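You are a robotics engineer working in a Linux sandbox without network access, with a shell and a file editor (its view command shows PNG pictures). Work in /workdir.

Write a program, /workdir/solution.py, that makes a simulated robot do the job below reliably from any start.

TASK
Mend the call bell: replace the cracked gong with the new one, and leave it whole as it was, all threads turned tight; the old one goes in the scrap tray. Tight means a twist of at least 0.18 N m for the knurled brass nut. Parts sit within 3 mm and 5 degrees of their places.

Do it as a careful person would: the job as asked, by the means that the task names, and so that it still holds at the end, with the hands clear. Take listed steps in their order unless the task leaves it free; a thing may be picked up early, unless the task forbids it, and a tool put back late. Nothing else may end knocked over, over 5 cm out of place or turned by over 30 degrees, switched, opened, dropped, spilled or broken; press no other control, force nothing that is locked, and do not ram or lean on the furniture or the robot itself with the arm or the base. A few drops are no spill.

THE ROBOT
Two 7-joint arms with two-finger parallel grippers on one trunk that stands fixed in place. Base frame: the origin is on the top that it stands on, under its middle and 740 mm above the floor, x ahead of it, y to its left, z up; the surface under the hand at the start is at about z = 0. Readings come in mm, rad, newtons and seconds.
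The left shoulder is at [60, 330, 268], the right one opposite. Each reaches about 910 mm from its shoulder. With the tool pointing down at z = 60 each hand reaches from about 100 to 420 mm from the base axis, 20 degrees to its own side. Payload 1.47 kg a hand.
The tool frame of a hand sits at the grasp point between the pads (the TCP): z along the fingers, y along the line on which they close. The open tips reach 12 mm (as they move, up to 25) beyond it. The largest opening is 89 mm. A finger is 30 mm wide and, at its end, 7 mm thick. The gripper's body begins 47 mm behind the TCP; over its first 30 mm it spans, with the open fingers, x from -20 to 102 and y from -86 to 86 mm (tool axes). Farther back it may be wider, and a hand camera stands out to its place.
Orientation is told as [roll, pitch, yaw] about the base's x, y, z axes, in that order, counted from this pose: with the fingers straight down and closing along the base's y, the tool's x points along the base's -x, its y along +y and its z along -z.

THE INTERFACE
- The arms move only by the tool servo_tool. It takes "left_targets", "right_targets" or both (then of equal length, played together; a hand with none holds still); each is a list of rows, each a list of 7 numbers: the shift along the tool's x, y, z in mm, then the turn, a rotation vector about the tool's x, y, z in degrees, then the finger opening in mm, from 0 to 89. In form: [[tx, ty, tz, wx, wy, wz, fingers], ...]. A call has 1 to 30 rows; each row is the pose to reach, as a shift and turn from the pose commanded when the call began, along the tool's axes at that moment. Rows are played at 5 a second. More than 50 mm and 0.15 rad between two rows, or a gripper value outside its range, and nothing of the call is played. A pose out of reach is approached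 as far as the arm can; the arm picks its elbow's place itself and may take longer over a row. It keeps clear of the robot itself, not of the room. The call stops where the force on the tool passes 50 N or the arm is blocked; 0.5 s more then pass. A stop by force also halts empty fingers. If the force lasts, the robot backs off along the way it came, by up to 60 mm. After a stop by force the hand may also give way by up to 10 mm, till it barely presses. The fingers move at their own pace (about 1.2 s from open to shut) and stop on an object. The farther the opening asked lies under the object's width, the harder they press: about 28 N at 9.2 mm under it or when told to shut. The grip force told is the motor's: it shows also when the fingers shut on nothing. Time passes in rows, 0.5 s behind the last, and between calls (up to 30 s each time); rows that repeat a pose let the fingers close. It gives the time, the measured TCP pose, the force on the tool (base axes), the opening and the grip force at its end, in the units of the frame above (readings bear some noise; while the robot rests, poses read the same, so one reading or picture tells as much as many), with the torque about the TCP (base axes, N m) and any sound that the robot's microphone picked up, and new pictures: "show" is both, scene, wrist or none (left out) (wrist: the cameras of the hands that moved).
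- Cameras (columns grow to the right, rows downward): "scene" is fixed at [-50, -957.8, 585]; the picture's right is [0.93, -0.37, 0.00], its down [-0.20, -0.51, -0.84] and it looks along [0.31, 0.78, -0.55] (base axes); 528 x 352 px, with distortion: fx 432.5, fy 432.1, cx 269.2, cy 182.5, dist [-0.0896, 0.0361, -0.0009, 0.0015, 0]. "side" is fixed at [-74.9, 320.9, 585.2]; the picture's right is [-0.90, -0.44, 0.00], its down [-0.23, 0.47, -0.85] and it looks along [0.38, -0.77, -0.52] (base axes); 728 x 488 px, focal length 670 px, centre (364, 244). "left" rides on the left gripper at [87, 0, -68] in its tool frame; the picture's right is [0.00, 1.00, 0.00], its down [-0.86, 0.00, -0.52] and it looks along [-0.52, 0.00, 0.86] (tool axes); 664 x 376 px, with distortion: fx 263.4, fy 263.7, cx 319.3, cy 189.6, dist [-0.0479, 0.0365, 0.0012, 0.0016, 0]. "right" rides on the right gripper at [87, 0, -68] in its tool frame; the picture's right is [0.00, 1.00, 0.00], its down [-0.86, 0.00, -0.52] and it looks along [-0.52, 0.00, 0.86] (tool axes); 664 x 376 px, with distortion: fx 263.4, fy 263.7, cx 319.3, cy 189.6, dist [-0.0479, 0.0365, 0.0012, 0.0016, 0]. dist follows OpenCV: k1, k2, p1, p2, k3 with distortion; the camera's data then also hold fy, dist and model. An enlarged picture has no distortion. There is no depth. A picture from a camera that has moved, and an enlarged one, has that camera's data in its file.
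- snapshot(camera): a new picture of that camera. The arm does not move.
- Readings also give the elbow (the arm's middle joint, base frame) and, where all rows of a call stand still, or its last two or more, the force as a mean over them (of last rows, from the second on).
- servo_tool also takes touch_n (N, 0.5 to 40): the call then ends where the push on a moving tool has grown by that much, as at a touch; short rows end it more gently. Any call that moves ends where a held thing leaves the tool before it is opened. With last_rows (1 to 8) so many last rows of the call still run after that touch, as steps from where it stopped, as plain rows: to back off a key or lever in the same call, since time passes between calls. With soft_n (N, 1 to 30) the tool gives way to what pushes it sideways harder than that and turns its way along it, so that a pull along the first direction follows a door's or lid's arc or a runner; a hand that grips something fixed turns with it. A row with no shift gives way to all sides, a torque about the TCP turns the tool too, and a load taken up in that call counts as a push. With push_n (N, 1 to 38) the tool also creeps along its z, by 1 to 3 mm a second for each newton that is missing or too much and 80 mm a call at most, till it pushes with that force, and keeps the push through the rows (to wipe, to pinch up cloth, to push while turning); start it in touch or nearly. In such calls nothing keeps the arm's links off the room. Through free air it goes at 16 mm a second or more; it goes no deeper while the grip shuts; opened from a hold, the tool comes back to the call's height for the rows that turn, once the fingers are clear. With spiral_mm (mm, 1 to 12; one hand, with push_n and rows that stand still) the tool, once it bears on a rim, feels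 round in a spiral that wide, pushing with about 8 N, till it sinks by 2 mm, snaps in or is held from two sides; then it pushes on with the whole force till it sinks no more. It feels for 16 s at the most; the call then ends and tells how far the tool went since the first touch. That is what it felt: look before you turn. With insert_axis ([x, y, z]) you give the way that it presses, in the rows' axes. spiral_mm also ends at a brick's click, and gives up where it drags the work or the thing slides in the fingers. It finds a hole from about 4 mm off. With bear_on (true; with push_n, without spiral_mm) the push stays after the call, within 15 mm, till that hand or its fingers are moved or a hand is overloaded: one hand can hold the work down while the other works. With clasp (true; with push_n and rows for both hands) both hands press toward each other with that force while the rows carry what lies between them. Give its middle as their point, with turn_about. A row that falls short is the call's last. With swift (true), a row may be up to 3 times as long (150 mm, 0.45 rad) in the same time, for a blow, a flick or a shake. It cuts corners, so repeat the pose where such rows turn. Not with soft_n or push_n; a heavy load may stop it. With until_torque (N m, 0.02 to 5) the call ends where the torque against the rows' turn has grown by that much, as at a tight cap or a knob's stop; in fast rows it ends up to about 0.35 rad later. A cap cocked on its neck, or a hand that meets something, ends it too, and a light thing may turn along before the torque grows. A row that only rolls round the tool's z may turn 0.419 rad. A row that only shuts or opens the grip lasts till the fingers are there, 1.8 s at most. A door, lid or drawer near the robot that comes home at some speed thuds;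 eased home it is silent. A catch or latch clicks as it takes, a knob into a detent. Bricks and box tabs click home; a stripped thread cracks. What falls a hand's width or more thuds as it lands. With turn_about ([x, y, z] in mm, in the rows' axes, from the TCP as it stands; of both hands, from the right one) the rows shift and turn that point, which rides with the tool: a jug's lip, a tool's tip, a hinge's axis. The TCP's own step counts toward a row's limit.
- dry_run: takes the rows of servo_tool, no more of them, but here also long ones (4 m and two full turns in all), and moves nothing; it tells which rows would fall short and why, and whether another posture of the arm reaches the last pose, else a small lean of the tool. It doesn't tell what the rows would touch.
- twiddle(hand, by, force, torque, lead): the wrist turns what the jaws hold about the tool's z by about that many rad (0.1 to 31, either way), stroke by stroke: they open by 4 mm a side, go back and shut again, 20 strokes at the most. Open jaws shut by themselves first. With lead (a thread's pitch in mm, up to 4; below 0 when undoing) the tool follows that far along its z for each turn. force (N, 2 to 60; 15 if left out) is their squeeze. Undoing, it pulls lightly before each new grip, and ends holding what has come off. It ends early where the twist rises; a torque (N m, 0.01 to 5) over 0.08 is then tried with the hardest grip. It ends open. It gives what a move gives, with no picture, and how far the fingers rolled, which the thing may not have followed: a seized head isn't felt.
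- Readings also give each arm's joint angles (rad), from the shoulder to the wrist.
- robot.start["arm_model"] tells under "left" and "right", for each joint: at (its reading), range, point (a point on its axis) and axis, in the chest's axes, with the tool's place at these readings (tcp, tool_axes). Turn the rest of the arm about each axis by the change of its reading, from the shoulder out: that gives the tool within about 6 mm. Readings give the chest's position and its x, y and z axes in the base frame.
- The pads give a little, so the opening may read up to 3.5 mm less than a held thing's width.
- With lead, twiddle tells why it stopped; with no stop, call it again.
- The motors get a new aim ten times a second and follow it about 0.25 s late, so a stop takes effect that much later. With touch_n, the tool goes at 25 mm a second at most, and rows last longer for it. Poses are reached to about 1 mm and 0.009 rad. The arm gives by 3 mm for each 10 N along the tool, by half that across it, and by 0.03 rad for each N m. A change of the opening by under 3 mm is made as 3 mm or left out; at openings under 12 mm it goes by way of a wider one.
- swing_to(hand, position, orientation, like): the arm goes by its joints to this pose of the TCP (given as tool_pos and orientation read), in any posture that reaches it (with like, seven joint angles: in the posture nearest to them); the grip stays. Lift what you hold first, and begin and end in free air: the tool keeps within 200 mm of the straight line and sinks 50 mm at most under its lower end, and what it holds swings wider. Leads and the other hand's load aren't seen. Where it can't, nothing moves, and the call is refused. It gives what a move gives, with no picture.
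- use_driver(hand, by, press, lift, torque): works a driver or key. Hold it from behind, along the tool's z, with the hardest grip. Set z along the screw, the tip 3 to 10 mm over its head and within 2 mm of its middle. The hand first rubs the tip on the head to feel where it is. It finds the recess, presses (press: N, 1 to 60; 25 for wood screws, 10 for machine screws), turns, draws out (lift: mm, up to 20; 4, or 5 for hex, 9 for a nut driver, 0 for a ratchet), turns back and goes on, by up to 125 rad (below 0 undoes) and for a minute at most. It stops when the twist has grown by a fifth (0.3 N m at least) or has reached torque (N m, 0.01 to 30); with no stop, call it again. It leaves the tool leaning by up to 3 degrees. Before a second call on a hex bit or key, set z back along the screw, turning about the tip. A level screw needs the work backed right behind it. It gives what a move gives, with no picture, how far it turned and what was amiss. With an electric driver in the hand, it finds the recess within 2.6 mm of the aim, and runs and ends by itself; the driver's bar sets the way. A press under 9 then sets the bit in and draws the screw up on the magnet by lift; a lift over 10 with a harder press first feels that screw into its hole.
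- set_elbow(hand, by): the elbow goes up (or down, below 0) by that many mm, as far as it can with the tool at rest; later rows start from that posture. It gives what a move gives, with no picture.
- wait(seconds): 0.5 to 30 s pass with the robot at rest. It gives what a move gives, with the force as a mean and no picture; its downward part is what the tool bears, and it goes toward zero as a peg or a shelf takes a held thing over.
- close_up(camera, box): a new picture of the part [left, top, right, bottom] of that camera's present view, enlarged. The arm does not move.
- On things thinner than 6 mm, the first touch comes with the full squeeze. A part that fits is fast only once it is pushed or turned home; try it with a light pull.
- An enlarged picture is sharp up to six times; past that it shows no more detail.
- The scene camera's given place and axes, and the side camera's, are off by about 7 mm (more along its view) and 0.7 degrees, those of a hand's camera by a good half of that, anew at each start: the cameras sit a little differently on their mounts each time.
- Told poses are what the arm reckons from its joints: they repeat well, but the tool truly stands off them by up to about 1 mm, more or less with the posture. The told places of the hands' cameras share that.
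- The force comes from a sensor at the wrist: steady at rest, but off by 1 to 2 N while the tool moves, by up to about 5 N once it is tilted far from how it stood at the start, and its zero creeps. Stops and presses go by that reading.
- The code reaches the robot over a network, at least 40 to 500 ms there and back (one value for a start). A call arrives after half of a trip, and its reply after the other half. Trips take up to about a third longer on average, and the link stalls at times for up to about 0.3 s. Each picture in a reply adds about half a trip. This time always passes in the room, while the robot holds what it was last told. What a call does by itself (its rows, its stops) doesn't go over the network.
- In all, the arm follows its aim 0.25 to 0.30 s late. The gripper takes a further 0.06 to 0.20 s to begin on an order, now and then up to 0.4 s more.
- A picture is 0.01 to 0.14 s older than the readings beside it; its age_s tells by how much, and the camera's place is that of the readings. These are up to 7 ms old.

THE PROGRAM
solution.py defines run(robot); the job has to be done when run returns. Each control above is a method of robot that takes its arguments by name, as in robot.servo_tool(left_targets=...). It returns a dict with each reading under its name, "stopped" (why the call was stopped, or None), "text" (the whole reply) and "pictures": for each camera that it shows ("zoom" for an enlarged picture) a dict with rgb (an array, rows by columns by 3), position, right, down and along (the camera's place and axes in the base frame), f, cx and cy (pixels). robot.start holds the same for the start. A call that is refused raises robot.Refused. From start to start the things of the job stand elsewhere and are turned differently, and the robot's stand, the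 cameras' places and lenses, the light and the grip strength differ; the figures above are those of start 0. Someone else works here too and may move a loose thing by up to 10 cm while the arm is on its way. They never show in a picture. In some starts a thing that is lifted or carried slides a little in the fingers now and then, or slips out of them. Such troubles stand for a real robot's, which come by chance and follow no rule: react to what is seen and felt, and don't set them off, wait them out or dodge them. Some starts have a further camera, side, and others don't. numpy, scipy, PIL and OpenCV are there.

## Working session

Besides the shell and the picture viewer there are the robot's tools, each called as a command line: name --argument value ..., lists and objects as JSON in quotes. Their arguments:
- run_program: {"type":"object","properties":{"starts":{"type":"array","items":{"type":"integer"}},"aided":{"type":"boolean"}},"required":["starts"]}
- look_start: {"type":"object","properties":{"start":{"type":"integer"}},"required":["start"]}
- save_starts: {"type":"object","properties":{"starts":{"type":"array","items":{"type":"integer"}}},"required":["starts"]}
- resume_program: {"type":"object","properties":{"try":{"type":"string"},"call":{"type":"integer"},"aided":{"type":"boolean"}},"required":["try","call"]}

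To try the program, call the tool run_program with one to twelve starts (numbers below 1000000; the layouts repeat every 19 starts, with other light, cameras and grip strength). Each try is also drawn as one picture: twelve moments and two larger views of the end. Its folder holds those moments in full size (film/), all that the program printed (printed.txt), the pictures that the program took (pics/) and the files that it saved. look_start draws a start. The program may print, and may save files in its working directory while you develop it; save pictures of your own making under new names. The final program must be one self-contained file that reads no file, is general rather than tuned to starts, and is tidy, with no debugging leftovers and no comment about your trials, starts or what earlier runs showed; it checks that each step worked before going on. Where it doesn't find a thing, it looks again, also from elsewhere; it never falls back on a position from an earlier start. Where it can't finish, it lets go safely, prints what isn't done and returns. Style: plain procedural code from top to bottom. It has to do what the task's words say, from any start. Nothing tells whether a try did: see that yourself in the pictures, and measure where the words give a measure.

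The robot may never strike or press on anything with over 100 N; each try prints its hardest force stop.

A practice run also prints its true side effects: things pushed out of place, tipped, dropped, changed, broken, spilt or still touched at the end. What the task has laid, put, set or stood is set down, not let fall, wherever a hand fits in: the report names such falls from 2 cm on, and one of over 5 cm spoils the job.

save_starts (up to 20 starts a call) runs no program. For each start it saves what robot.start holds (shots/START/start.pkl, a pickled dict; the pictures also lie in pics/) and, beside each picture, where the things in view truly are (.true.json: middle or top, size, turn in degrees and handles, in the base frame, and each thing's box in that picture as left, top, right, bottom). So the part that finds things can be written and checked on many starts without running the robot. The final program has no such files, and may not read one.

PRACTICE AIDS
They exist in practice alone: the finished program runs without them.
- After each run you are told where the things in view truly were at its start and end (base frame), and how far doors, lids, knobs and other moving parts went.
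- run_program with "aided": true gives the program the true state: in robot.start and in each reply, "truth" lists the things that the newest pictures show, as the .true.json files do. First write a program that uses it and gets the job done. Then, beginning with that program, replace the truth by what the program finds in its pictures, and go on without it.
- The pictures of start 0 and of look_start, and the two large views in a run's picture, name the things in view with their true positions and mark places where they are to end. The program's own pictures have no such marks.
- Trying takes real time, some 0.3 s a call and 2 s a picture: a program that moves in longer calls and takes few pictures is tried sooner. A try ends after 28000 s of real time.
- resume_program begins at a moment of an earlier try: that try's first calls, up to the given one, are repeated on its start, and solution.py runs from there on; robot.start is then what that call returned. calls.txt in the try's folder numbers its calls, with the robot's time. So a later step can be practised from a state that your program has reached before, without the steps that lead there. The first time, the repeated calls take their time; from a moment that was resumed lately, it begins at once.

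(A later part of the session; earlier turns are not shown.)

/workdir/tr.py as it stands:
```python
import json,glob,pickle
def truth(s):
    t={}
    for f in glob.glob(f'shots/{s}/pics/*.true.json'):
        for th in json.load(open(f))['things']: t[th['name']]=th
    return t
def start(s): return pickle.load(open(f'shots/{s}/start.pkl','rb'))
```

View /workdir/pics/m.png

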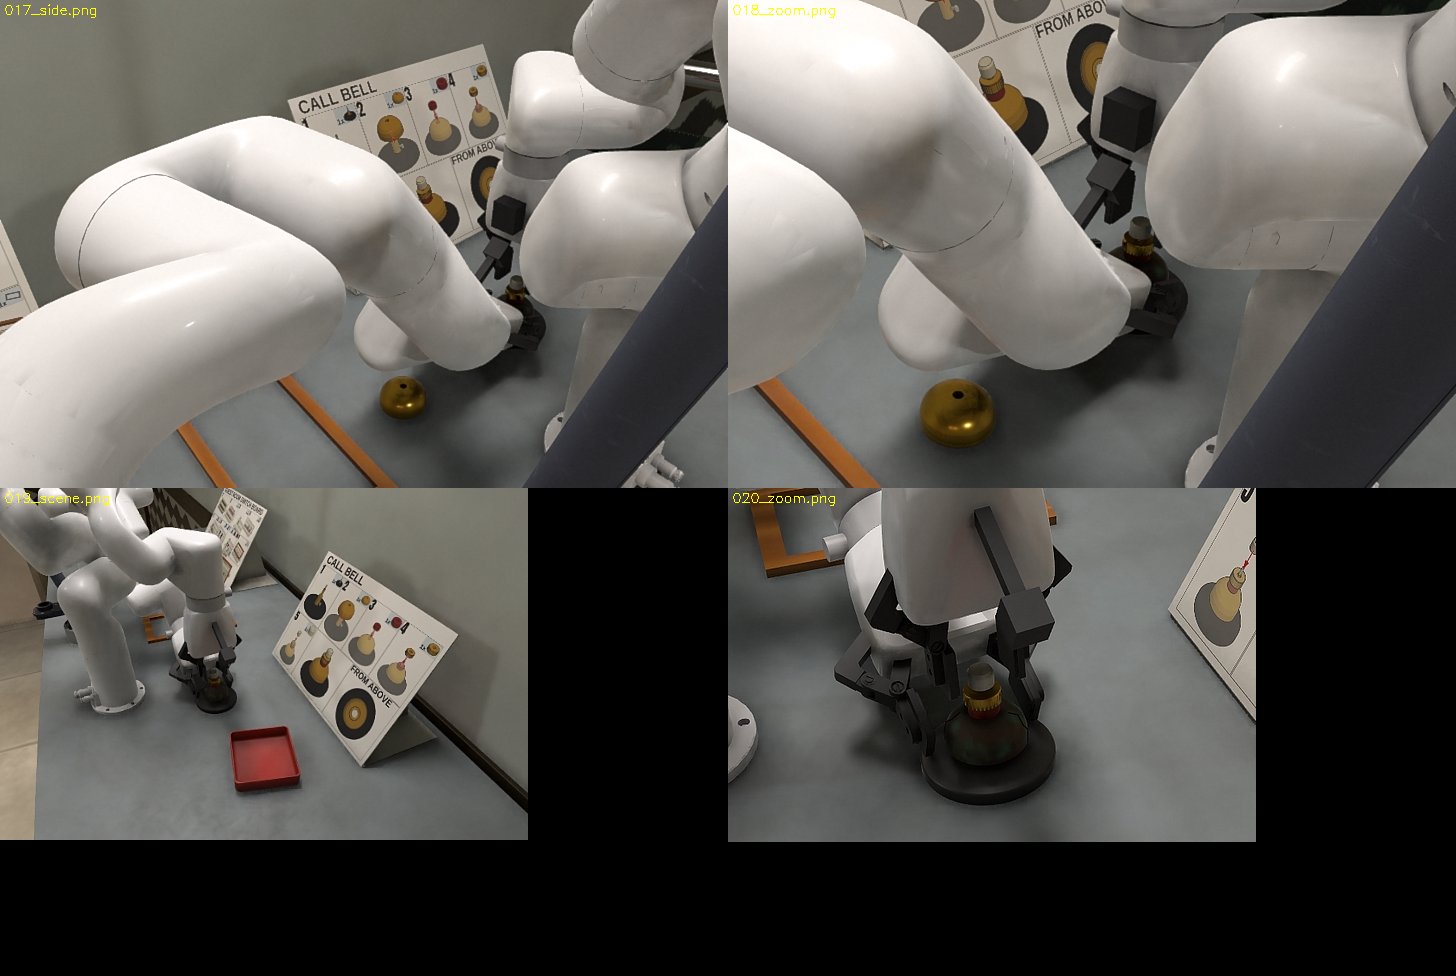

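View /workdir/pics/m2.png

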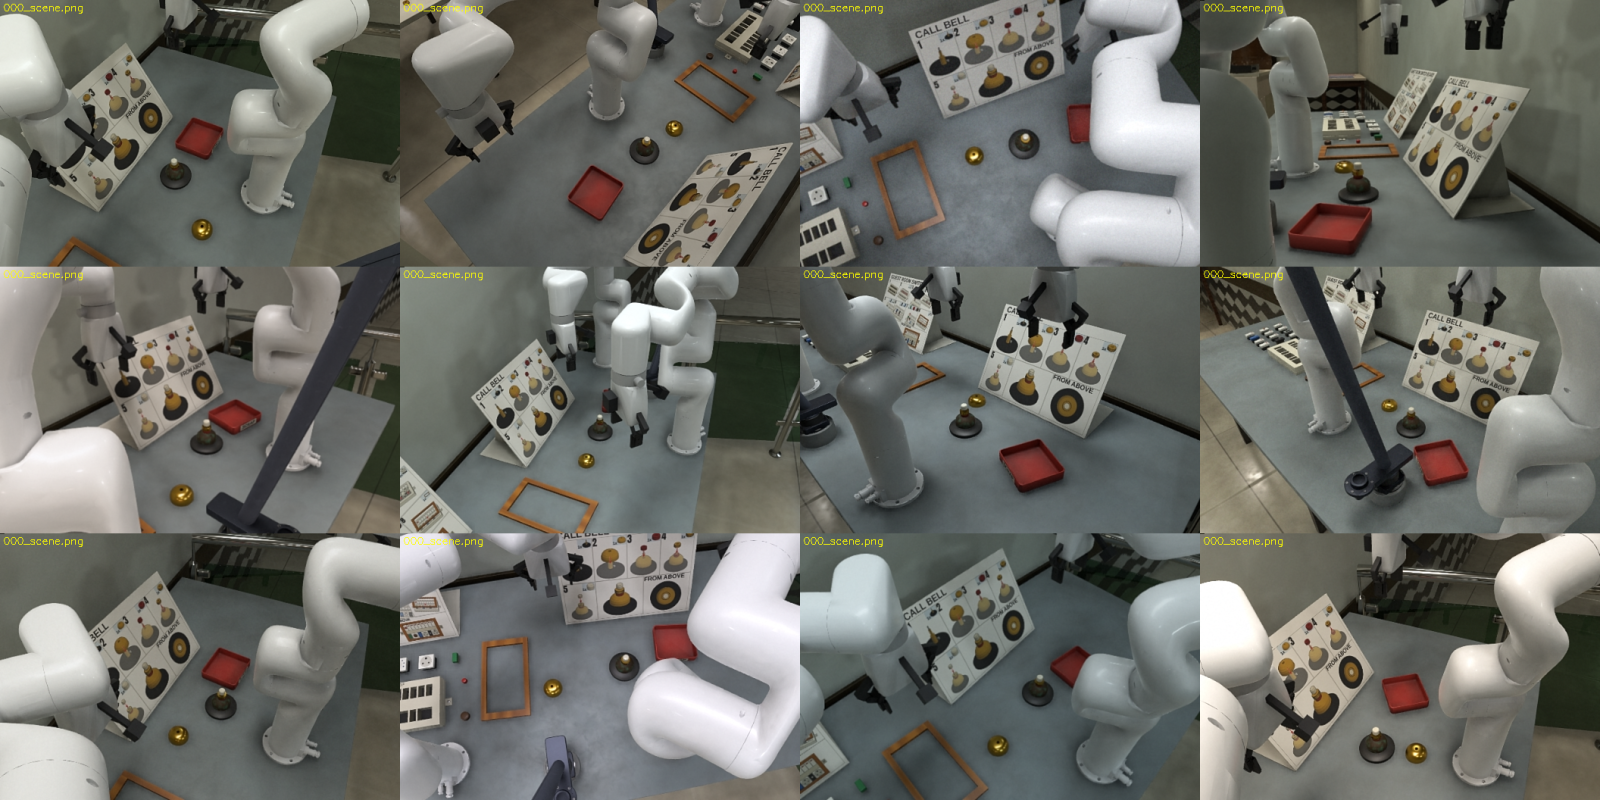

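```bash
cd /workdir && cut -c1-220 runs/006_start1/printed.txt | head -40; python3 -c "
from tr import *
st=start(10)
for h in ('left','right'):
    m=st['arm_model'][h]
    for k in m: print(h,k,m[k])
for s in range(19):
    st=start(s)
    print(s, st['left_tool_pos'], st['left_orientation'][2], st['left_joint angles'], st['right_tool_pos'], st['right_orientation'][2], st['right_joint angles'])
"; cat runs/010_start1/pics/099_zoom.json; cat runs/010_start1/pics/098_right.json
```

```text
 r t 2.1 p [250.2, -599.2, 280.3] o [0.003, 0.002, 0.784] F [0.2, -0.1, 0.1] T [0.01, 0.02, -0.01] w 40.0 g 0.0 | 
 r t 4.6 p [269.7, -491.4, 200.2] o [-0.003, 0.002, 1.751] F [0.0, 0.3, 0.4] T [-0.06, -0.01, 0.0] w 40.0 g 0.0 | 
   q [-0.84, -0.735, 0.164, 2.733, 0.124, 1.136, 0.621] elbow [ -39. -207.  520.] j6 [ 214. -438.  447.]
 l t 6.8 p [299.9, -99.2, 279.8] o [-0.005, 0.0, 0.874] F [0.2, -0.2, -0.4] T [0.03, 0.02, 0.0] w 75.9 g 0.0 | 
 l t 9.2 p [244.4, -141.2, 160.4] o [0.005, 0.521, 1.66] F [-0.7, 0.1, -0.2] T [-0.03, -0.05, 0.06] w 75.9 g 0.0 | 
   q [0.967, -0.007, 0.25, 2.449, 0.621, 0.237, -0.838] elbow [ 77. 282. 561.] j6 [174.  20. 349.]
 l t 11.4 p [253.6, -241.6, 90.9] o [-0.009, 1.154, 1.649] F [-0.8, -0.1, -0.6] T [-0.06, -0.04, 0.17] w 75.9 g 0.0 | 
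   q [1.114, 0.426, 0.065, 2.18, 2.677, 0.644, -2.918] elbow [131. 177. 513.] j6 [219. -48. 258.]
 l t 12.8 p [264.5, -349.7, 65.4] o [-0.002, 1.15, 1.656] F [-0.3, -0.1, -0.4] T [-0.02, -0.01, 0.12] w 75.9 g 0.1 | 
   q [1.342, 0.745, -0.108, 1.724, 2.667, 0.529, -2.749] elbow [119. 100. 448.] j6 [ 218. -156.  230.]
 l t 15.0 p [266.4, -410.5, 43.2] o [0.005, 1.152, 1.663] F [-0.5, -0.5, -0.7] T [-0.07, -0.01, 0.13] w 72.0 g 0.0 | 
   q [1.363, 0.967, -0.103, 1.389, 2.634, 0.419, -2.665] elbow [121.  66. 391.] j6 [ 215. -217.  205.]
 l t 18.3 p [267.7, -410.6, 35.3] o [0.002, 1.151, 1.662] F [-0.4, 0.3, -0.1] T [-0.1, -0.07, 0.18] w 72.0 g 0.1 | stopped in row 11 (left hand): touch
 l t 19.8 p [267.3, -410.6, 35.3] o [-0.002, 1.152, 1.658] F [-0.5, 0.6, 2.0] T [-0.06, -0.13, 0.18] w 72.0 g 0.6 | 
 l t 21.2 p [267.3, -410.7, 35.2] o [-0.005, 1.154, 1.655] F [-1.0, 1.3, 2.9] T [-0.1, -0.18, 0.21] w 72.5 g 1.2 | 
 l t 22.6 p [267.7, -410.9, 35.1] o [-0.007, 1.154, 1.653] F [-0.8, 1.7, 3.9] T [-0.09, -0.21, 0.22] w 72.5 g 1.5 | 
 r t 24.1 p [270.3, -459.8, 149.9] o [0.0, 0.0, 1.658] F [-0.1, -0.1, 0.2] T [0.02, -0.01, 0.0] w 40.0 g 0.1 | 
   q [-0.796, -0.754, 0.251, 2.885, 0.204, 1.004, 0.763] elbow [ -45. -204.  516.] j6 [ 213. -410.  397.]
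 r t 27.5 p [269.7, -430.5, 99.1] o [-0.002, -0.002, 1.658] F [-0.1, 0.0, -0.1] T [-0.01, -0.01, 0.0] w 40.0 g 0.1 | 
   q [-0.709, -0.703, 0.326, 3.014, 0.29, 0.826, 0.829] elbow [ -44. -219.  524.] j6 [ 209. -385.  346.]
   TRUE gong [264.0, -218.0, 13.0] y-156.0 t0; red collar [270.0, -430.0, 51.0] y-90.0 t0; knurled brass nut [270.0, -430.0, 61.0] y-90.0 t0; cream plunger cap [270.0, -430.0, 77.0] y-90.0 t0; cracked gong [270.0, -430.0
 l t 27.5 p [267.7, -410.9, 35.1] o [-0.009, 1.154, 1.653] F [-0.8, 1.6, 4.1] T [-0.06, -0.21, 0.21] w 72.5 g 1.2 | 
left at [-0.98821, -0.43546, 0.46234, 2.16072, 0.19286, 1.37916, 2.54033]
left range [[-3.05433, 3.05433], [-2.02458, 2.05949], [-3.05433, 3.05433], [-0.05236, 3.15905], [-3.05433, 3.05433], [-1.65806, 3.10669], [-3.05433, 3.05433]]
left point [[60.0, 330.0, 0.0], [60.0, 330.0, 0.0], [-8.0, 226.8, 265.7], [35.0, 249.5, 285.5], [332.6, 435.6, 294.9], [332.6, 435.6, 294.9], [395.3, 478.5, 197.9]]
left axis [[0.0, 0.0, -1.0], [-0.835, 0.5502, 0.0], [0.2321, 0.3523, -0.9066], [-0.5249, 0.8301, 0.1882], [-0.8096, -0.5552, 0.1906], [-0.5655, 0.8247, 0.0], [0.0, 0.0, 1.0]]
left slides [False, False, False, False, False, False, False]
left tcp [395.3, 478.5, 48.1]
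left tool_axes [[-1.0, 0.0003, 0.0], [0.0003, 1.0, 0.0], [0.0, 0.0, -1.0]]
right at [0.78889, 0.06475, 0.05917, 1.80973, -0.00314, 1.26885, -2.29266]
right range [[-3.05433, 3.05433], [-2.02458, 2.05949], [-3.05433, 3.05433], [-0.05236, 3.15905], [-3.05433, 3.05433], [-1.65806, 3.10669], [-3.05433, 3.05433]]
right point [[60.0, -330.0, 0.0], [60.0, -330.0, 0.0], [73.3, -316.6, 292.4], [108.0, -277.3, 289.0], [339.5, -14.7, 260.6], [339.5, -14.7, 260.6], [389.6, 42.2, 163.5]]
right axis [[0.0, 0.0, 1.0], [-0.7095, 0.7047, 0.0], [0.0456, 0.0459, 0.9979], [-0.7498, 0.6616, 0.0038], [0.6305, 0.7163, -0.2989], [-0.7505, 0.6609, 0.0008], [-0.0016, -0.0006, -1.0]]
right slides [False, False, False, False, False, False, False]
right tcp [389.3, 42.1, 13.7]
right tool_axes [[-1.0, 0.0002, 0.0016], [0.0002, 1.0, -0.0006], [-0.0016, -0.0006, -1.0]]
0 [455.1, -83.7, 293.7] -0.004 [0.773, 0.332, 0.044, 1.426, -0.014, 1.384, -2.328] [429.0, -444.1, 276.6] 0.0 [-1.222, -0.457, 0.778, 2.203, 0.328, 1.29, 2.55]
1 [457.6, -67.9, 234.0] 0.0 [0.71, 0.311, 0.089, 1.628, -0.03, 1.204, -2.337] [68.4, -730.3, 280.2] 0.0 [-1.531, -0.26, -0.017, 2.161, -0.005, 1.241, 1.595]
2 [389.1, -44.3, 331.2] 0.0 [0.77, 0.066, 0.082, 1.667, -0.005, 1.408, -2.288] [406.6, -523.2, 322.9] -0.002 [-1.183, -0.342, 0.569, 2.054, 0.185, 1.381, 2.464]
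3 [385.7, -64.3, 315.3] 0.0 [0.787, 0.112, 0.099, 1.658, -0.012, 1.374, -2.253] [281.1, -425.5, 304.0] 0.004 [-0.941, -0.906, 0.339, 2.484, 0.264, 1.538, 2.403]
4 [461.9, -24.7, 294.2] 0.0 [0.609, 0.199, 0.129, 1.606, -0.026, 1.339, -2.402] [376.3, -518.3, 356.2] 0.0 [-1.077, -0.412, 0.422, 2.035, 0.166, 1.487, 2.442]
5 [386.1, -63.5, 317.0] -0.002 [0.822, 0.11, 0.059, 1.655, -0.007, 1.379, -2.26] [68.3, -730.4, 276.4] 0.0 [-1.539, -0.258, -0.009, 2.171, -0.002, 1.229, 1.593]
6 [462.5, -16.5, 344.8] 0.0 [0.454, 0.199, 0.297, 1.471, -0.058, 1.48, -2.391] [371.9, -385.3, 336.3] 0.0 [-0.838, -0.639, 0.469, 2.225, 0.272, 1.504, 2.67]
7 [462.6, -10.4, 315.1] 0.0 [0.44, 0.173, 0.291, 1.588, -0.051, 1.388, -2.405] [397.2, -524.2, 289.9] -0.002 [-0.988, -0.332, 0.403, 2.169, 0.134, 1.281, 2.499]
8 [372.1, 543.1, 342.0] 0.0 [-0.726, -0.342, 0.105, 2.056, 0.035, 1.426, 2.51] [462.8, 11.3, 351.3] 0.0 [0.555, 0.183, 0.171, 1.466, -0.031, 1.496, -2.417]
9 [457.5, -70.1, 234.0] 0.0 [0.668, 0.318, 0.14, 1.621, -0.045, 1.21, -2.323] [437.3, -467.2, 322.9] -0.002 [-1.218, -0.37, 0.726, 2.033, 0.246, 1.396, 2.573]
10 [395.3, 478.6, 316.2] 0.0 [-0.988, -0.436, 0.463, 2.161, 0.194, 1.379, 2.539] [389.3, 42.1, 281.8] 0.0 [0.789, 0.065, 0.059, 1.81, -0.003, 1.269, -2.293]
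11 [459.5, -49.9, 258.1] -0.002 [0.695, 0.262, 0.075, 1.627, -0.019, 1.257, -2.37] [441.2, -464.0, 297.0] -0.003 [-1.119, -0.335, 0.674, 2.101, 0.218, 1.312, 2.615]
12 [388.2, -50.7, 296.3] 0.0 [0.787, 0.08, 0.075, 1.749, -0.007, 1.312, -2.278] [387.7, -476.1, 330.4] 0.0 [-1.063, -0.48, 0.501, 2.14, 0.227, 1.433, 2.499]
13 [455.7, -81.2, 274.1] 0.0 [0.698, 0.328, 0.129, 1.489, -0.044, 1.328, -2.309] [68.5, -730.4, 282.2] 0.0 [-1.506, -0.26, -0.038, 2.155, -0.01, 1.248, 1.602]
14 [391.8, 498.4, 288.3] 0.002 [-0.648, -0.367, 0.152, 2.227, 0.058, 1.274, 2.621] [388.6, 52.0, 350.0] -0.002 [0.789, 0.093, 0.077, 1.581, -0.007, 1.468, -2.274]
15 [390.3, -31.7, 290.1] -0.002 [0.768, 0.037, 0.063, 1.819, -0.003, 1.286, -2.309] [67.8, -730.4, 342.3] 0.0 [-1.494, -0.265, -0.049, 1.988, -0.012, 1.417, 1.602]
16 [458.9, -59.1, 234.6] 0.0 [0.71, 0.29, 0.07, 1.655, -0.019, 1.197, -2.356] [328.5, -489.9, 364.3] -0.002 [-0.979, -0.588, 0.304, 2.154, 0.169, 1.553, 2.416]
17 [389.9, -31.7, 286.1] 0.0 [0.756, 0.037, 0.077, 1.831, -0.003, 1.274, -2.307] [374.9, -522.2, 342.2] 0.0 [-1.094, -0.419, 0.433, 2.079, 0.173, 1.445, 2.426]
18 [389.9, -36.1, 293.4] -0.002 [0.764, 0.045, 0.075, 1.799, -0.005, 1.295, -2.302] [379.1, -510.5, 364.3] 0.002 [-1.091, -0.421, 0.445, 2.014, 0.178, 1.511, 2.449]
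{"position": [376.9, -495.9, 127.3], "right": [-0.9966, -0.0831, -0.0061], "down": [-0.074, 0.8502, 0.5214], "along": [-0.0382, 0.52, -0.8533], "f": 1125.2, "cx": 329.1, "cy": 118.1, "age_s": 0.038}{"position": [376.9, -496.0, 127.4], "right": [-0.9966, -0.0826, -0.0063], "down": [-0.0737, 0.8501, 0.5215], "along": [-0.0377, 0.5201, -0.8532], "f": 263.4, "cx": 319.3, "cy": 189.6, "fy": 263.7, "dist": [-0.0479, 0.0365, 0.0012, 0.0016, 0], "model": "radial", "age_s": 0.04}
```

```bash
cd /workdir
cat > dev/m_motion.py <<'E'
import cv2
import numpy as np
from scipy import ndimage
from scipy.optimize import least_squares
from scipy.spatial.transform import Rotation

UP = np.array([0.0, 0.0, 1.0])


def wrap(degrees):
    return (degrees + 180.0) % 360.0 - 180.0


def heading(degrees):
    return np.array([np.cos(np.radians(degrees)), np.sin(np.radians(degrees))])


def bearing(vector):
    return np.degrees(np.arctan2(vector[1], vector[0]))


def attitude(azimuth, tilt):
    out = np.append(heading(azimuth), 0.0)
    cos, sin = heading(tilt)
    x, z = out * cos + UP * sin, out * sin - UP * cos
    return np.column_stack([x, np.cross(z, x), z])


def tip_length(opening):
    return np.interp(opening, [0, 18, 24, 40, 56, 62, 75, 89],
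                     [24.8, 25.7, 25.7, 24.9, 22.5, 21.0, 17.8, 12.8])


def call(job, control, **arguments):
    reply = getattr(job["robot"], control)(**arguments)
    job["now"].update(reply)
    return reply


def reading(job, hand, name):
    return np.array(job["now"][f"{hand}_{name}"], float)


def tool_axes(job, hand):
    turn = Rotation.from_euler("xyz", reading(job, hand, "orientation"))
    return turn.as_matrix() @ np.diag([-1.0, 1.0, -1.0])


def pose_of(job, hand):
    axes = tool_axes(job, hand)
    return np.array([*reading(job, hand, "tool_pos"), bearing([-axes[1, 1], axes[0, 1]]),
                     bearing([-axes[2, 2], axes[2, 0]])])


def shoulder(job, hand):
    return np.array(job["arms"][hand]["point"][0][:2], float)


def route(job, hand, poses, step=40.0, turn=7.0):
    centre = shoulder(job, hand)
    knots = []
    for x, y, z, azimuth, tilt in [pose_of(job, hand), *poses]:
        spoke = np.array([x, y]) - centre
        knots.append(np.array([np.linalg.norm(spoke), bearing(spoke), z,
                               wrap(azimuth - bearing(spoke)), tilt]))
    joints = np.degrees(reading(job, hand, "joint angles"))
    wound = (joints[4] + joints[6]) * (1 if hand == "left" else -1)
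    knots[0][3] = wound + wrap(knots[0][3] - wound)
    way = []
    for a, b in zip(knots, knots[1:]):
        d = b - a
        length = np.linalg.norm([d[0], np.radians(d[1]) * max(a[0], b[0]), d[2]])
        count = int(max(length / step, np.hypot(d[1] + d[3], d[4]) / turn)) + 1
        for radius, angle, z, roll, tilt in np.linspace(a, b, count + 1)[1:]:
            way.append([*(centre + radius * heading(angle)), z, angle + roll, tilt])
    return way


def rows_for(job, hand, way, opening):
    place, axes = reading(job, hand, "tool_pos"), tool_axes(job, hand)
    rows = []
    for pose in way:
        turn = Rotation.from_matrix(axes.T @ attitude(*pose[3:])).as_rotvec(degrees=True)
        rows.append([float(v) for v in (*(axes.T @ (pose[:3] - place)), *turn, opening)])
    return {hand + "_targets": rows}


def in_reach(job, hand, poses, opening):
    way = route(job, hand, poses, step=120.0, turn=30.0)
    return bool(job["robot"].dry_run(**rows_for(job, hand, way, opening))["every row is in reach"])


def move(job, hand, poses, opening=None, step=40.0, pause=0, **options):
    if opening is not None:
        job["opening"][hand] = opening
    way = route(job, hand, poses, step)
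    way += way[-1:] * pause
    for first in range(0, len(way), 30):
        rows = rows_for(job, hand, way[first:first + 30], job["opening"][hand])
        reply = call(job, "servo_tool", **rows, **options)
        if reply["stopped"]:
            break
    return reply
E
cat > dev/log.py <<'E'


class Logged:
    def __init__(self, robot):
        self.r = robot; self.start = robot.start; self.Refused = robot.Refused; self.n = 0; self.truth = {}
        self.note(robot.start)
    def note(self, r):
        T = r.get('truth')
        if T:
            T = T['things'] if isinstance(T, dict) else T
            self.truth.update({t['name']: t for t in T})
    def __getattr__(self, name):
        def f(**kw):
            self.n += 1
            r = getattr(self.r, name)(**kw)
            self.note(r)
            if name in ('snapshot', 'close_up'):
                print(f'   #{self.n} {name} {kw}')
                return r
            if name == 'dry_run':
                print(f'   #{self.n} dry_run', r.get('every row is in reach'), '' if r.get('every row is in reach') else r['text'][:260].replace('\n', ' / '))
                return r
            ex = ' / '.join(l for l in r['text'].split('\n') if not l.startswith(('left_', 'right_', 'chest', 'clock', 'truth', 'right joints', 'left joints')))
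            ex = ex.replace("the force on the tool changed by as much as was asked; the commanded pose now lies on the row's line, as far along as the tool got", 'touch')
            hs = [kw['hand']] if 'hand' in kw else [h for h in ('left', 'right') if h + '_targets' in kw] or ['left', 'right']
            for h in hs:
                p = pose_of({'now': r}, h).round(1).tolist()
                print(f'   #{self.n} {name[:5]} {h[0]} t{r["clock"]:.0f}', p, 'F', r[h + '_force'], 'Tz', r[h + '_ft_torque'][2], 'w', r[h + '_gripper_width'], 'q', np.round(r[h + '_joint angles'][3:], 1).tolist(), '|', ex[:330])
            return r
        return f
E
cat > dev/s1.py <<'E'

def run(robot):
    robot=Logged(robot)
    job=dict(robot=robot,now=dict(robot.start),arms=robot.start['arm_model'],opening=dict(left=89,right=89))
    T=robot.truth
    B=np.array(T['cracked gong']['centre'][:2]); G=np.array(T['gong']['centre'][:2])
    h,o=('right','left') if B[1]<0 else ('left','right')
    side=1 if o=='left' else -1
    def zoom(cam,P,rad):
        c=robot.snapshot(camera=cam)['pictures'][cam]
        d=np.array(P,float)-c['position'];z=d@c['along'];u=c['cx']+c['f']*(d@c['right'])/z;v=c['cy']+c['f']*(d@c['down'])/z;s=rad*c['f']/z
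        H,W=c['rgb'].shape[:2]
        robot.close_up(camera=cam,box=[int(max(0,u-s)),int(max(0,v-s)),int(min(W,u+s)),int(min(H,v+s))])
    so,sh=shoulder(job,o),shoulder(job,h)
    ao,ah=bearing(B-so),bearing(B-sh)
    p=pose_of(job,o);p[2]=max(p[2],340)
    rest=[*(so+235*heading(ao+30*side)),340,ao+30*side,0]
    move(job,o,[p,rest],66)
    p=pose_of(job,h);p[2]=max(p[2],340)
    move(job,h,[p,[*B,320,ah,25]],89,pause=1)
    robot.snapshot(camera=h)
    for rel,z in ((-110,280),(110,280),(120,140),(0,140),(-120,140)):
        move(job,h,[[*B,z,ah+rel,0]],pause=2)
        zoom(h,[*B,30],62)
    move(job,h,[[*B,200,ah-120,0]])
    robot.snapshot(camera='scene')
    Tr=np.array(T['scrap tray']['centre'][:2])
    print('GONG r',np.linalg.norm(G-sh),'TRAY r',np.linalg.norm(Tr-sh))
    ag=bearing(G-sh)
    for rel,tilt in ((0,0),(90,0),(-90,0),(0,-8),(0,-16),(0,-24),(40,-24),(-40,-24),(0,-32)):
        print(rel,tilt)
        if in_reach(job,h,[[*G,150,ag+rel,tilt],[*G,24,ag+rel,tilt]],74) and (tilt or rel): break
    print('tray');in_reach(job,h,[[*Tr,150,bearing(Tr-sh),0],[*Tr,29,bearing(Tr-sh),0]],70)
    az=ao-15*side;u=heading(az)
    move(job,h,[[*(B+50*u),190,az,0]],40)
    def hp(back,z,tilt=67):
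        R=attitude(az,tilt)
        return [*(np.array([*(B-back*u),z])+15*R[:,0]-tip_length(66)*R[:,2]),az,tilt]
    move(job,o,[hp(200,220,30),hp(130,110)])
    print(job['now'][o+'_joint angles'],job['now'][o+'_elbow'])
    if abs(job['now'][o+'_joint angles'][4])>1.4:
        move(job,o,[hp(70,45)],pause=2)
        zoom(o,[*B,40],60)
        move(job,o,[hp(15,24)],step=15)
        move(job,h,[[*B,140,az,0],[*B,115,az,0]],step=15)
        for d in (-20,20): in_reach(job,h,[[*B,83,az,0],[*B,83,az+d,0]],38)
        robot.snapshot(camera='scene')
        move(job,h,[[*(B+50*u),190,az,0]],40)
        move(job,o,[hp(70,45),hp(130,110)])
    move(job,o,[hp(200,220,30),rest])
    print(job['now'][o+'_joint angles'])
E
cat dev/m_motion.py dev/log.py dev/s1.py > solution.py
```

```text
(no output)
```

run_program --starts '[8,10,18,9]' --aided true

```text
start 8: the program crashed; ended at 43 s after 23 calls; force stops 0; side effects: none; picture: runs/021_start8/film.png
truly, at the start (base frame, mm): gong middle [195.0, 315.0, 13.0], turned -140.0 degrees; red collar middle [220.0, 120.0, 51.0], turned -90.0 degrees; knurled brass nut middle [220.0, 120.0, 61.0], turned -90.0 degrees; cream plunger cap middle [220.0, 120.0, 77.0], turned -90.0 degrees; cracked gong middle [220.0, 120.0, 34.0], turned -90.0 degrees; scrap top [159.0, -47.0, 4.0], turned -112.0 degrees; call bell leaflet middle [487.0, 174.0, 133.0], turned -88.0 degrees; green fuse carrier middle [340.0, 650.0, 11.0], turned -91.0 degrees; brown cover frame middle [250.0, 495.0, 5.0], turned -3.0 degrees; red lens middle [260.0, 625.0, 6.0], turned -90.0 degrees; brown fan knob middle [145.0, 625.0, 7.0], turned -92.0 degrees; switch board leaflet middle [519.0, 850.0, 133.0], turned -90.0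 degrees; black bell base middle [220.0, 120.0, 40.0], turned -90.0 degrees
truly, at the end (base frame, mm): gong middle [195.0, 315.0, 13.0], turned -140.0 degrees; red collar middle [220.0, 120.0, 51.0], turned -90.0 degrees; knurled brass nut middle [220.0, 120.0, 61.0], turned -90.0 degrees; cream plunger cap middle [220.0, 120.0, 77.0], turned -90.0 degrees; cracked gong middle [220.0, 120.0, 34.0], turned -90.0 degrees; scrap top [159.0, -47.0, 4.0], turned -112.0 degrees; black bell base middle [220.0, 120.0, 40.0], turned -90.0 degrees; scrap tray middle [159.0, -47.0, 15.0], turned -112.0 degrees; call bell leaflet middle [487.0, 174.0, 133.0], turned -88.0 degrees; brown cover frame middle [250.0, 495.0, 5.0], turned -3.0 degrees
.1, 0.3] Tz -0.01 w 88.8 q [2.6, 0.0, 1.2, 0.3] | 
   #3 servo l t14 [220.4, 119.7, 320.2, -52.7, 25.0] F [0.5, 0.1, 0.0] Tz -0.04 w 88.8 q [2.7, 0.1, 1.2, -0.1] | 
   #4 snapshot {'camera': 'left'}
   #5 servo l t19 [220.5, 119.5, 280.9, -162.3, 0.1] F [0.2, 0.3, 0.0] Tz 0.01 w 88.8 q [2.5, -0.3, 1.4, -1.6] | 
   #6 snapshot {'camera': 'left'}
   #7 close_up {'camera': 'left', 'box': [266, 63, 368, 166]}
   #8 servo l t26 [219.8, 119.7, 279.8, 43.6, -0.1] F [0.4, -0.1, -0.5] Tz -0.02 w 88.8 q [2.5, 0.2, 1.4, 1.4] | 
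   #9 servo l t28 [219.9, 120.2, 279.5, 57.1, 0.1] F [0.2, 0.1, -0.1] Tz -0.01 w 88.8 q [2.5, 0.3, 1.4, 1.6] | 
   #10 snapshot {'camera': 'left'}
   #11 close_up {'camera': 'left', 'box': [269, 63, 372, 166]}
   #12 servo l t30 [220.5, 120.6, 140.7, 67.1, -0.2] F [0.0, 0.2, -0.5] Tz 0.0 w 88.8 q [2.8, 0.4, 1.0, 1.7] | 
   #13 snapshot {'camera': 'left'}
   #14 close_up {'camera': 'left', 'box': [236, 83, 401, 248]}
   #15 servo l t35 [220.1, 119.5, 139.8, -52.6, 0.1] F [-0.1, 0.0, -0.4] Tz -0.01 w 88.8 q [2.9, 0.1, 0.9, -0.1] | 
   #16 snapshot {'camera': 'left'}
   #17 close_up {'camera': 'left', 'box': [236, 83, 402, 248]}
   #18 servo l t41 [219.8, 120.0, 140.1, -172.6, -0.1] F [0.2, 0.0, -0.4] Tz 0.0 w 88.8 q [2.9, -0.2, 0.9, -1.9] | 
   #19 snapshot {'camera': 'left'}
   #20 close_up {'camera': 'left', 'box': [235, 83, 401, 248]}
   #21 servo l t42 [219.8, 119.9, 199.8, -172.7, 0.1] F [0.1, 0.1, -0.4] Tz -0.01 w 88.8 q [2.7, -0.2, 1.2, -1.9] | 
   #22 snapshot {'camera': 'scene'}
GONG r 135.83077707206124 TRAY r 389.7819903484511
0 0
   #23 dry_run None left hand would fall short: row 7, 8 (row 7: joint 2, 4 at its end (1 is at the shoulder); short by 15.0 mm and 0.0 rad; another posture of the arm reaches the last pose)
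Traceback (most recent call last):
  File "solution.py", line 165, in run
    if in_reach(job,h,[[*G,150,ag+rel,tilt],[*G,24,ag+rel,tilt]],74) and (tilt or rel): break
       ~~~~~~~~^^^^^^^^^^^^^^^^^^^^^^^^^^^^^^^^^^^^^^^^^^^^^^^^^^^^^
  File "solution.py", line 90, in in_reach
    return bool(job["robot"].dry_run(**rows_for(job, hand, way, opening))["every row is in reach"])
                ~~~~~~~~~~~~~~~~~~~~~~~~~~~~~~~~~~~~~~~~~~~~~~~~~~~~~~~~~^^^^^^^^^^^^^^^^^^^^^^^^^
KeyError: 'every row is in reach'

start 10: the program crashed; ended at 43 s after 24 calls; force stops 0; side effects: none; picture: runs/021_start10/film.png
truly, at the start (base frame, mm): gong middle [418.0, 258.0, 13.0], turned 40.0 degrees; red collar middle [311.0, 141.0, 51.0], turned -135.0 degrees; knurled brass nut middle [311.0, 141.0, 61.0], turned -135.0 degrees; cream plunger cap middle [311.0, 141.0, 77.0], turned -135.0 degrees; cracked gong middle [311.0, 141.0, 34.0], turned -135.0 degrees; call bell leaflet middle [533.0, -20.0, 133.0], turned -135.0 degrees; black bell base middle [311.0, 141.0, 40.0], turned -135.0 degrees; scrap tray middle [170.0, 8.0, 15.0], turned -119.0 degrees; brown cover frame middle [598.0, 385.0, 5.0], turned -48.0 degrees; brown fan knob middle [615.0, 552.0, 7.0], turned -137.0 degrees; red lens middle [697.0, 470.0, 6.0], turned -135.0 degrees
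truly, at the end (base frame, mm): gong middle [418.0, 258.0, 13.0], turned 40.0 degrees; red collar middle [311.0, 141.0, 51.0], turned -135.0 degrees; knurled brass nut middle [311.0, 141.0, 61.0], turned -135.0 degrees; cream plunger cap middle [311.0, 141.0, 77.0], turned -135.0 degrees; cracked gong middle [311.0, 141.0, 34.0], turned -135.0 degrees; scrap top [170.0, 8.0, 4.0], turned -119.0 degrees; black bell base middle [311.0, 141.0, 40.0], turned -135.0 degrees; scrap tray middle [170.0, 8.0, 15.0], turned -119.0 degrees; call bell leaflet middle [533.0, -20.0, 133.0], turned -135.0 degrees; brown cover frame middle [598.0, 385.0, 5.0], turned -48.0 degrees
 0.1] | 
   #3 servo l t14 [311.0, 140.7, 320.1, -36.9, 24.9] F [0.0, 0.2, -0.1] Tz 0.02 w 88.9 q [2.7, 0.2, 1.0, -0.2] | 
   #4 snapshot {'camera': 'left'}
   #5 servo l t19 [311.1, 140.7, 280.0, -146.6, 0.1] F [0.0, 0.0, -0.2] Tz 0.02 w 88.9 q [2.4, -0.1, 1.3, -1.8] | 
   #6 snapshot {'camera': 'left'}
   #7 close_up {'camera': 'left', 'box': [268, 63, 371, 166]}
   #8 servo l t26 [311.1, 141.6, 279.8, 59.1, -0.1] F [0.0, 0.1, 0.0] Tz 0.0 w 88.9 q [2.4, 0.2, 1.3, 1.4] | 
   #9 servo l t28 [310.6, 140.7, 280.1, 73.0, 0.1] F [0.1, 0.2, 0.0] Tz 0.02 w 88.9 q [2.4, 0.3, 1.3, 1.7] | 
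   #10 snapshot {'camera': 'left'}
   #11 close_up {'camera': 'left', 'box': [267, 63, 370, 166]}
   #12 servo l t30 [311.0, 141.4, 139.8, 82.7, 0.1] F [0.0, 0.2, -0.4] Tz 0.01 w 88.9 q [2.7, 0.3, 0.9, 1.8] | 
   #13 snapshot {'camera': 'left'}
   #14 close_up {'camera': 'left', 'box': [236, 83, 401, 249]}
   #15 servo l t35 [311.1, 140.7, 140.3, -36.5, 0.3] F [0.0, 0.0, -0.2] Tz 0.02 w 88.9 q [2.7, 0.1, 0.8, -0.1] | 
   #16 snapshot {'camera': 'left'}
   #17 close_up {'camera': 'left', 'box': [237, 84, 402, 248]}
   #18 servo l t40 [310.9, 140.8, 140.0, -157.2, 0.0] F [0.1, 0.2, -0.5] Tz 0.02 w 88.9 q [2.7, -0.1, 0.8, -2.0] | 
   #19 snapshot {'camera': 'left'}
   #20 close_up {'camera': 'left', 'box': [236, 82, 402, 248]}
   #21 servo l t42 [310.5, 142.3, 200.2, -157.2, 0.0] F [0.1, 0.2, -0.4] Tz 0.02 w 88.9 q [2.6, -0.1, 1.1, -2.0] | 
   #22 snapshot {'camera': 'scene'}
GONG r 365.16845427829605 TRAY r 340.2704806473815
0 0
   #23 dry_run  every row is in reach
90 0
   #24 dry_run None left hand would fall short: row 7, 8, 9, 10 (row 7: joint 2, 7 at its end (1 is at the shoulder); short by 5.0 mm and 1.03 rad; another posture of the arm reaches the last pose)
Traceback (most recent call last):
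  File "solution.py", line 165, in run
    if in_reach(job,h,[[*G,150,ag+rel,tilt],[*G,24,ag+rel,tilt]],74) and (tilt or rel): break
       ~~~~~~~~^^^^^^^^^^^^^^^^^^^^^^^^^^^^^^^^^^^^^^^^^^^^^^^^^^^^^
  File "solution.py", line 90, in in_reach
    return bool(job["robot"].dry_run(**rows_for(job, hand, way, opening))["every row is in reach"])
                ~~~~~~~~~~~~~~~~~~~~~~~~~~~~~~~~~~~~~~~~~~~~~~~~~~~~~~~~~^^^^^^^^^^^^^^^^^^^^^^^^^
KeyError: 'every row is in reach'

start 18: the program crashed; ended at 43 s after 22 calls; force stops 0; side effects: none; picture: runs/021_start18/film.png
truly, at the start (base frame, mm): gong middle [216.0, -303.0, 13.0], turned -80.0 degrees; red collar middle [320.0, -280.0, 51.0], turned -90.0 degrees; knurled brass nut middle [320.0, -280.0, 61.0], turned -90.0 degrees; cream plunger cap middle [320.0, -280.0, 77.0], turned -90.0 degrees; cracked gong middle [320.0, -280.0, 34.0], turned -90.0 degrees; scrap top [324.0, -492.0, 4.0], turned -53.0 degrees; brown cover frame middle [350.0, 95.0, 5.0], turned -3.0 degrees; scrap tray middle [324.0, -492.0, 15.0], turned -53.0 degrees; call bell leaflet middle [566.0, -349.0, 133.0], turned -93.0 degrees; black bell base middle [320.0, -280.0, 40.0], turned -90.0 degrees; red lens middle [360.0, 225.0, 6.0], turned -90.0 degrees; green fuse carrier middle [440.0, 250.0, 11.0], turned -91.0 degrees
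truly, at the end (base frame, mm): gong middle [216.0, -303.0, 13.0], turned -80.0 degrees; red collar middle [320.0, -280.0, 51.0], turned -90.0 degrees; knurled brass nut middle [320.0, -280.0, 61.0], turned -90.0 degrees; cream plunger cap middle [320.0, -280.0, 77.0], turned -90.0 degrees; cracked gong middle [320.0, -280.0, 34.0], turned -90.0 degrees; scrap top [324.0, -492.0, 4.0], turned -53.0 degrees; black bell base middle [320.0, -280.0, 40.0], turned -90.0 degrees; call bell leaflet middle [566.0, -349.0, 133.0], turned -93.0 degrees; scrap tray middle [324.0, -492.0, 15.0], turned -53.0 degrees; brown fan knob middle [245.0, 225.0, 7.0], turned -92.0 degrees; red lens middle [360.0, 225.0, 6.0], turned -90.0 degrees; brown cover frame middle [350.0, 95.0, 5.0], turned -3.0 degrees; green fuse carrier middle [440.0, 250.0, 11.0], turned -91.0 degrees
1, 0.1] Tz 0.0 w 65.9 q [2.4, 0.1, 1.6, -0.2] | 
   #2 servo r t12 [319.8, -279.5, 319.5, 11.0, 25.1] F [0.2, 0.0, 0.1] Tz 0.0 w 88.8 q [2.7, 0.0, 1.1, -0.0] | 
   #3 snapshot {'camera': 'right'}
   #4 servo r t17 [320.7, -280.8, 279.8, -99.1, 0.0] F [0.1, 0.0, 0.1] Tz 0.0 w 88.8 q [2.5, 0.4, 1.5, 1.5] | 
   #5 snapshot {'camera': 'right'}
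   #6 close_up {'camera': 'right', 'box': [267, 63, 370, 166]}
   #7 servo r t25 [319.6, -279.6, 280.3, 107.2, -0.1] F [0.3, -0.1, 0.2] Tz 0.0 w 88.8 q [2.5, -0.1, 1.4, -1.5] | 
   #8 servo r t26 [319.8, -280.0, 280.1, 120.7, -0.1] F [0.0, 0.1, 0.0] Tz 0.0 w 88.8 q [2.5, -0.2, 1.4, -1.7] | 
   #9 snapshot {'camera': 'right'}
   #10 close_up {'camera': 'right', 'box': [267, 62, 371, 166]}
   #11 servo r t29 [319.6, -279.7, 140.4, 130.8, -0.2] F [0.0, 0.2, 0.2] Tz 0.0 w 88.8 q [2.9, -0.3, 0.9, -1.9] | 
   #12 snapshot {'camera': 'right'}
   #13 close_up {'camera': 'right', 'box': [236, 83, 402, 249]}
   #14 servo r t35 [320.1, -279.9, 139.6, 11.1, -0.2] F [0.1, 0.1, 0.1] Tz 0.0 w 88.8 q [2.9, 0.0, 0.9, -0.0] | 
   #15 snapshot {'camera': 'right'}
   #16 close_up {'camera': 'right', 'box': [237, 83, 403, 249]}
   #17 servo r t40 [319.9, -280.1, 140.0, -108.9, -0.2] F [0.2, 0.1, 0.2] Tz 0.0 w 88.8 q [2.8, 0.4, 1.0, 1.8] | 
   #18 snapshot {'camera': 'right'}
   #19 close_up {'camera': 'right', 'box': [236, 82, 402, 248]}
   #20 servo r t42 [320.2, -279.9, 200.5, -109.4, 0.2] F [0.1, -0.1, 0.0] Tz 0.01 w 88.8 q [2.7, 0.3, 1.2, 1.8] | 
   #21 snapshot {'camera': 'scene'}
GONG r 158.31929762350515 TRAY r 309.7418279793674
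0 0
   #22 dry_run None right hand would fall short: row 6 (row 6: joint 2, 4 at its end (1 is at the shoulder); short by 43.0 mm and 0.0 rad; another posture of the arm reaches the last pose)
Traceback (most recent call last):
  File "solution.py", line 165, in run
    if in_reach(job,h,[[*G,150,ag+rel,tilt],[*G,24,ag+rel,tilt]],74) and (tilt or rel): break
       ~~~~~~~~^^^^^^^^^^^^^^^^^^^^^^^^^^^^^^^^^^^^^^^^^^^^^^^^^^^^^
  File "solution.py", line 90, in in_reach
    return bool(job["robot"].dry_run(**rows_for(job, hand, way, opening))["every row is in reach"])
                ~~~~~~~~~~~~~~~~~~~~~~~~~~~~~~~~~~~~~~~~~~~~~~~~~~~~~~~~~^^^^^^^^^^^^^^^^^^^^^^^^^
KeyError: 'every row is in reach'

start 9: the program crashed; ended at 40 s after 24 calls; force stops 0; side effects: none; picture: runs/021_start9/film.png
truly, at the start (base frame, mm): gong middle [191.0, -35.0, 13.0], turned 101.0 degrees; red collar middle [270.0, -230.0, 51.0], turned -90.0 degrees; knurled brass nut middle [270.0, -230.0, 61.0], turned -90.0 degrees; cream plunger cap middle [270.0, -230.0, 77.0], turned -90.0 degrees; cracked gong middle [270.0, -230.0, 34.0], turned -90.0 degrees; scrap top [277.0, -385.0, 4.0], turned -101.0 degrees; call bell leaflet middle [498.0, -294.0, 133.0], turned -88.0 degrees; black bell base middle [270.0, -230.0, 40.0], turned -90.0 degrees; brown cover frame middle [300.0, 145.0, 5.0], turned -3.0 degrees; scrap tray middle [277.0, -385.0, 15.0], turned -101.0 degrees; green fuse carrier middle [390.0, 300.0, 11.0], turned -91.0 degrees; red lens middle [310.0, 275.0, 6.0], turned -90.0 degrees
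truly, at the end (base frame, mm): gong middle [191.0, -35.0, 13.0], turned 101.0 degrees; red collar middle [270.0, -230.0, 51.0], turned -90.0 degrees; knurled brass nut middle [270.0, -230.0, 61.0], turned -90.0 degrees; cream plunger cap middle [270.0, -230.0, 77.0], turned -90.0 degrees; cracked gong middle [270.0, -230.0, 34.0], turned -90.0 degrees; scrap top [277.0, -385.0, 4.0], turned -101.0 degrees; black bell base middle [270.0, -230.0, 40.0], turned -90.0 degrees; scrap tray middle [277.0, -385.0, 15.0], turned -101.0 degrees; call bell leaflet middle [498.0, -294.0, 133.0], turned -88.0 degrees; brown cover frame middle [300.0, 145.0, 5.0], turned -3.0 degrees; brown fan knob middle [195.0, 275.0, 7.0], turned -92.0 degrees; red lens middle [310.0, 275.0, 6.0], turned -90.0 degrees; green fuse carrier middle [390.0, 300.0, 11.0], turned -91.0 degrees
vo r t13 [270.3, -229.9, 320.3, 25.5, 25.0] F [-0.2, -0.3, 0.2] Tz 0.01 w 88.7 q [2.8, 0.1, 1.3, -0.1] | 
   #4 snapshot {'camera': 'right'}
   #5 servo r t18 [269.6, -229.8, 280.2, -84.4, 0.0] F [-0.1, 0.1, 0.1] Tz 0.0 w 88.7 q [2.6, 0.5, 1.6, 1.3] | 
   #6 snapshot {'camera': 'right'}
   #7 close_up {'camera': 'right', 'box': [267, 62, 370, 165]}
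   #8 servo r t25 [270.4, -230.2, 279.9, 121.7, 0.0] F [-0.2, -0.1, -0.1] Tz 0.0 w 88.7 q [2.6, -0.1, 1.4, -1.6] | 
   #9 servo r t26 [270.1, -230.0, 279.8, 135.3, 0.1] F [-0.1, 0.0, -0.2] Tz 0.0 w 88.7 q [2.6, -0.1, 1.4, -1.8] | 
   #10 snapshot {'camera': 'right'}
   #11 close_up {'camera': 'right', 'box': [266, 63, 369, 166]}
   #12 servo r t28 [269.4, -230.2, 140.7, 145.6, 0.1] F [0.0, 0.0, -0.2] Tz 0.0 w 88.7 q [2.9, -0.3, 1.0, -1.9] | 
   #13 snapshot {'camera': 'right'}
   #14 close_up {'camera': 'right', 'box': [237, 83, 402, 248]}
   #15 servo r t33 [269.8, -230.1, 139.6, 25.4, 0.2] F [-0.2, -0.1, -0.1] Tz -0.01 w 88.7 q [3.0, 0.1, 1.0, -0.1] | 
   #16 snapshot {'camera': 'right'}
   #17 close_up {'camera': 'right', 'box': [236, 83, 402, 249]}
   #18 servo r t38 [270.2, -230.5, 139.7, -94.7, -0.1] F [0.1, 0.1, 0.1] Tz -0.01 w 88.7 q [2.9, 0.5, 1.1, 1.7] | 
   #19 snapshot {'camera': 'right'}
   #20 close_up {'camera': 'right', 'box': [235, 83, 402, 249]}
   #21 servo r t40 [270.2, -230.0, 200.4, -94.7, 0.2] F [0.2, 0.3, 0.0] Tz 0.0 w 88.7 q [2.8, 0.4, 1.3, 1.7] | 
   #22 snapshot {'camera': 'scene'}
GONG r 322.7785618655613 TRAY r 223.86156436512275
0 0
   #23 dry_run  every row is in reach
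90 0
   #24 dry_run None right hand would fall short: row 7, 8, 9, 10, 11 (row 7: the arm would meet the robot's body; short by 6.0 mm and 1.449 rad; another posture of the arm reaches the last pose)
Traceback (most recent call last):
  File "solution.py", line 165, in run
    if in_reach(job,h,[[*G,150,ag+rel,tilt],[*G,24,ag+rel,tilt]],74) and (tilt or rel): break
       ~~~~~~~~^^^^^^^^^^^^^^^^^^^^^^^^^^^^^^^^^^^^^^^^^^^^^^^^^^^^^
  File "solution.py", line 90, in in_reach
    return bool(job["robot"].dry_run(**rows_for(job, hand, way, opening))["every row is in reach"])
                ~~~~~~~~~~~~~~~~~~~~~~~~~~~~~~~~~~~~~~~~~~~~~~~~~~~~~~~~~^^^^^^^^^^^^^^^^^^^^^^^^^
KeyError: 'every row is in reach'
```

```bash
cd /workdir && python3 - <<'E'
import re
s=open('dev/m_motion.py').read()
s=s.replace('''    rows = []
    for pose in way:
        turn = Rotation.from_matrix(axes.T @ attitude(*pose[3:])).as_rotvec(degrees=True)
''','''    rows, turn = [], np.zeros(3)
    for pose in way:
        short = Rotation.from_matrix(axes.T @ attitude(*pose[3:])).as_rotvec(degrees=True)
        past_half = np.linalg.norm(short - turn) > 180
        turn = short * (1 - 360 / np.linalg.norm(short)) if past_half else short
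''').replace('["every row is in reach"])','.get("every row is in reach"))')
open('dev/m_motion.py','w').write(s)
s=open('dev/log.py').read()
s=s.replace("class Logged:","import builtins\n_LOG = open('log.txt', 'w')\ndef print(*a, **k):\n    builtins.print(*a, **k, file=_LOG, flush=True)\n\nclass Logged:")
open('dev/log.py','w').write(s)
E
cat dev/m_motion.py dev/log.py dev/s1.py > solution.py
```

```text
(no output)
```

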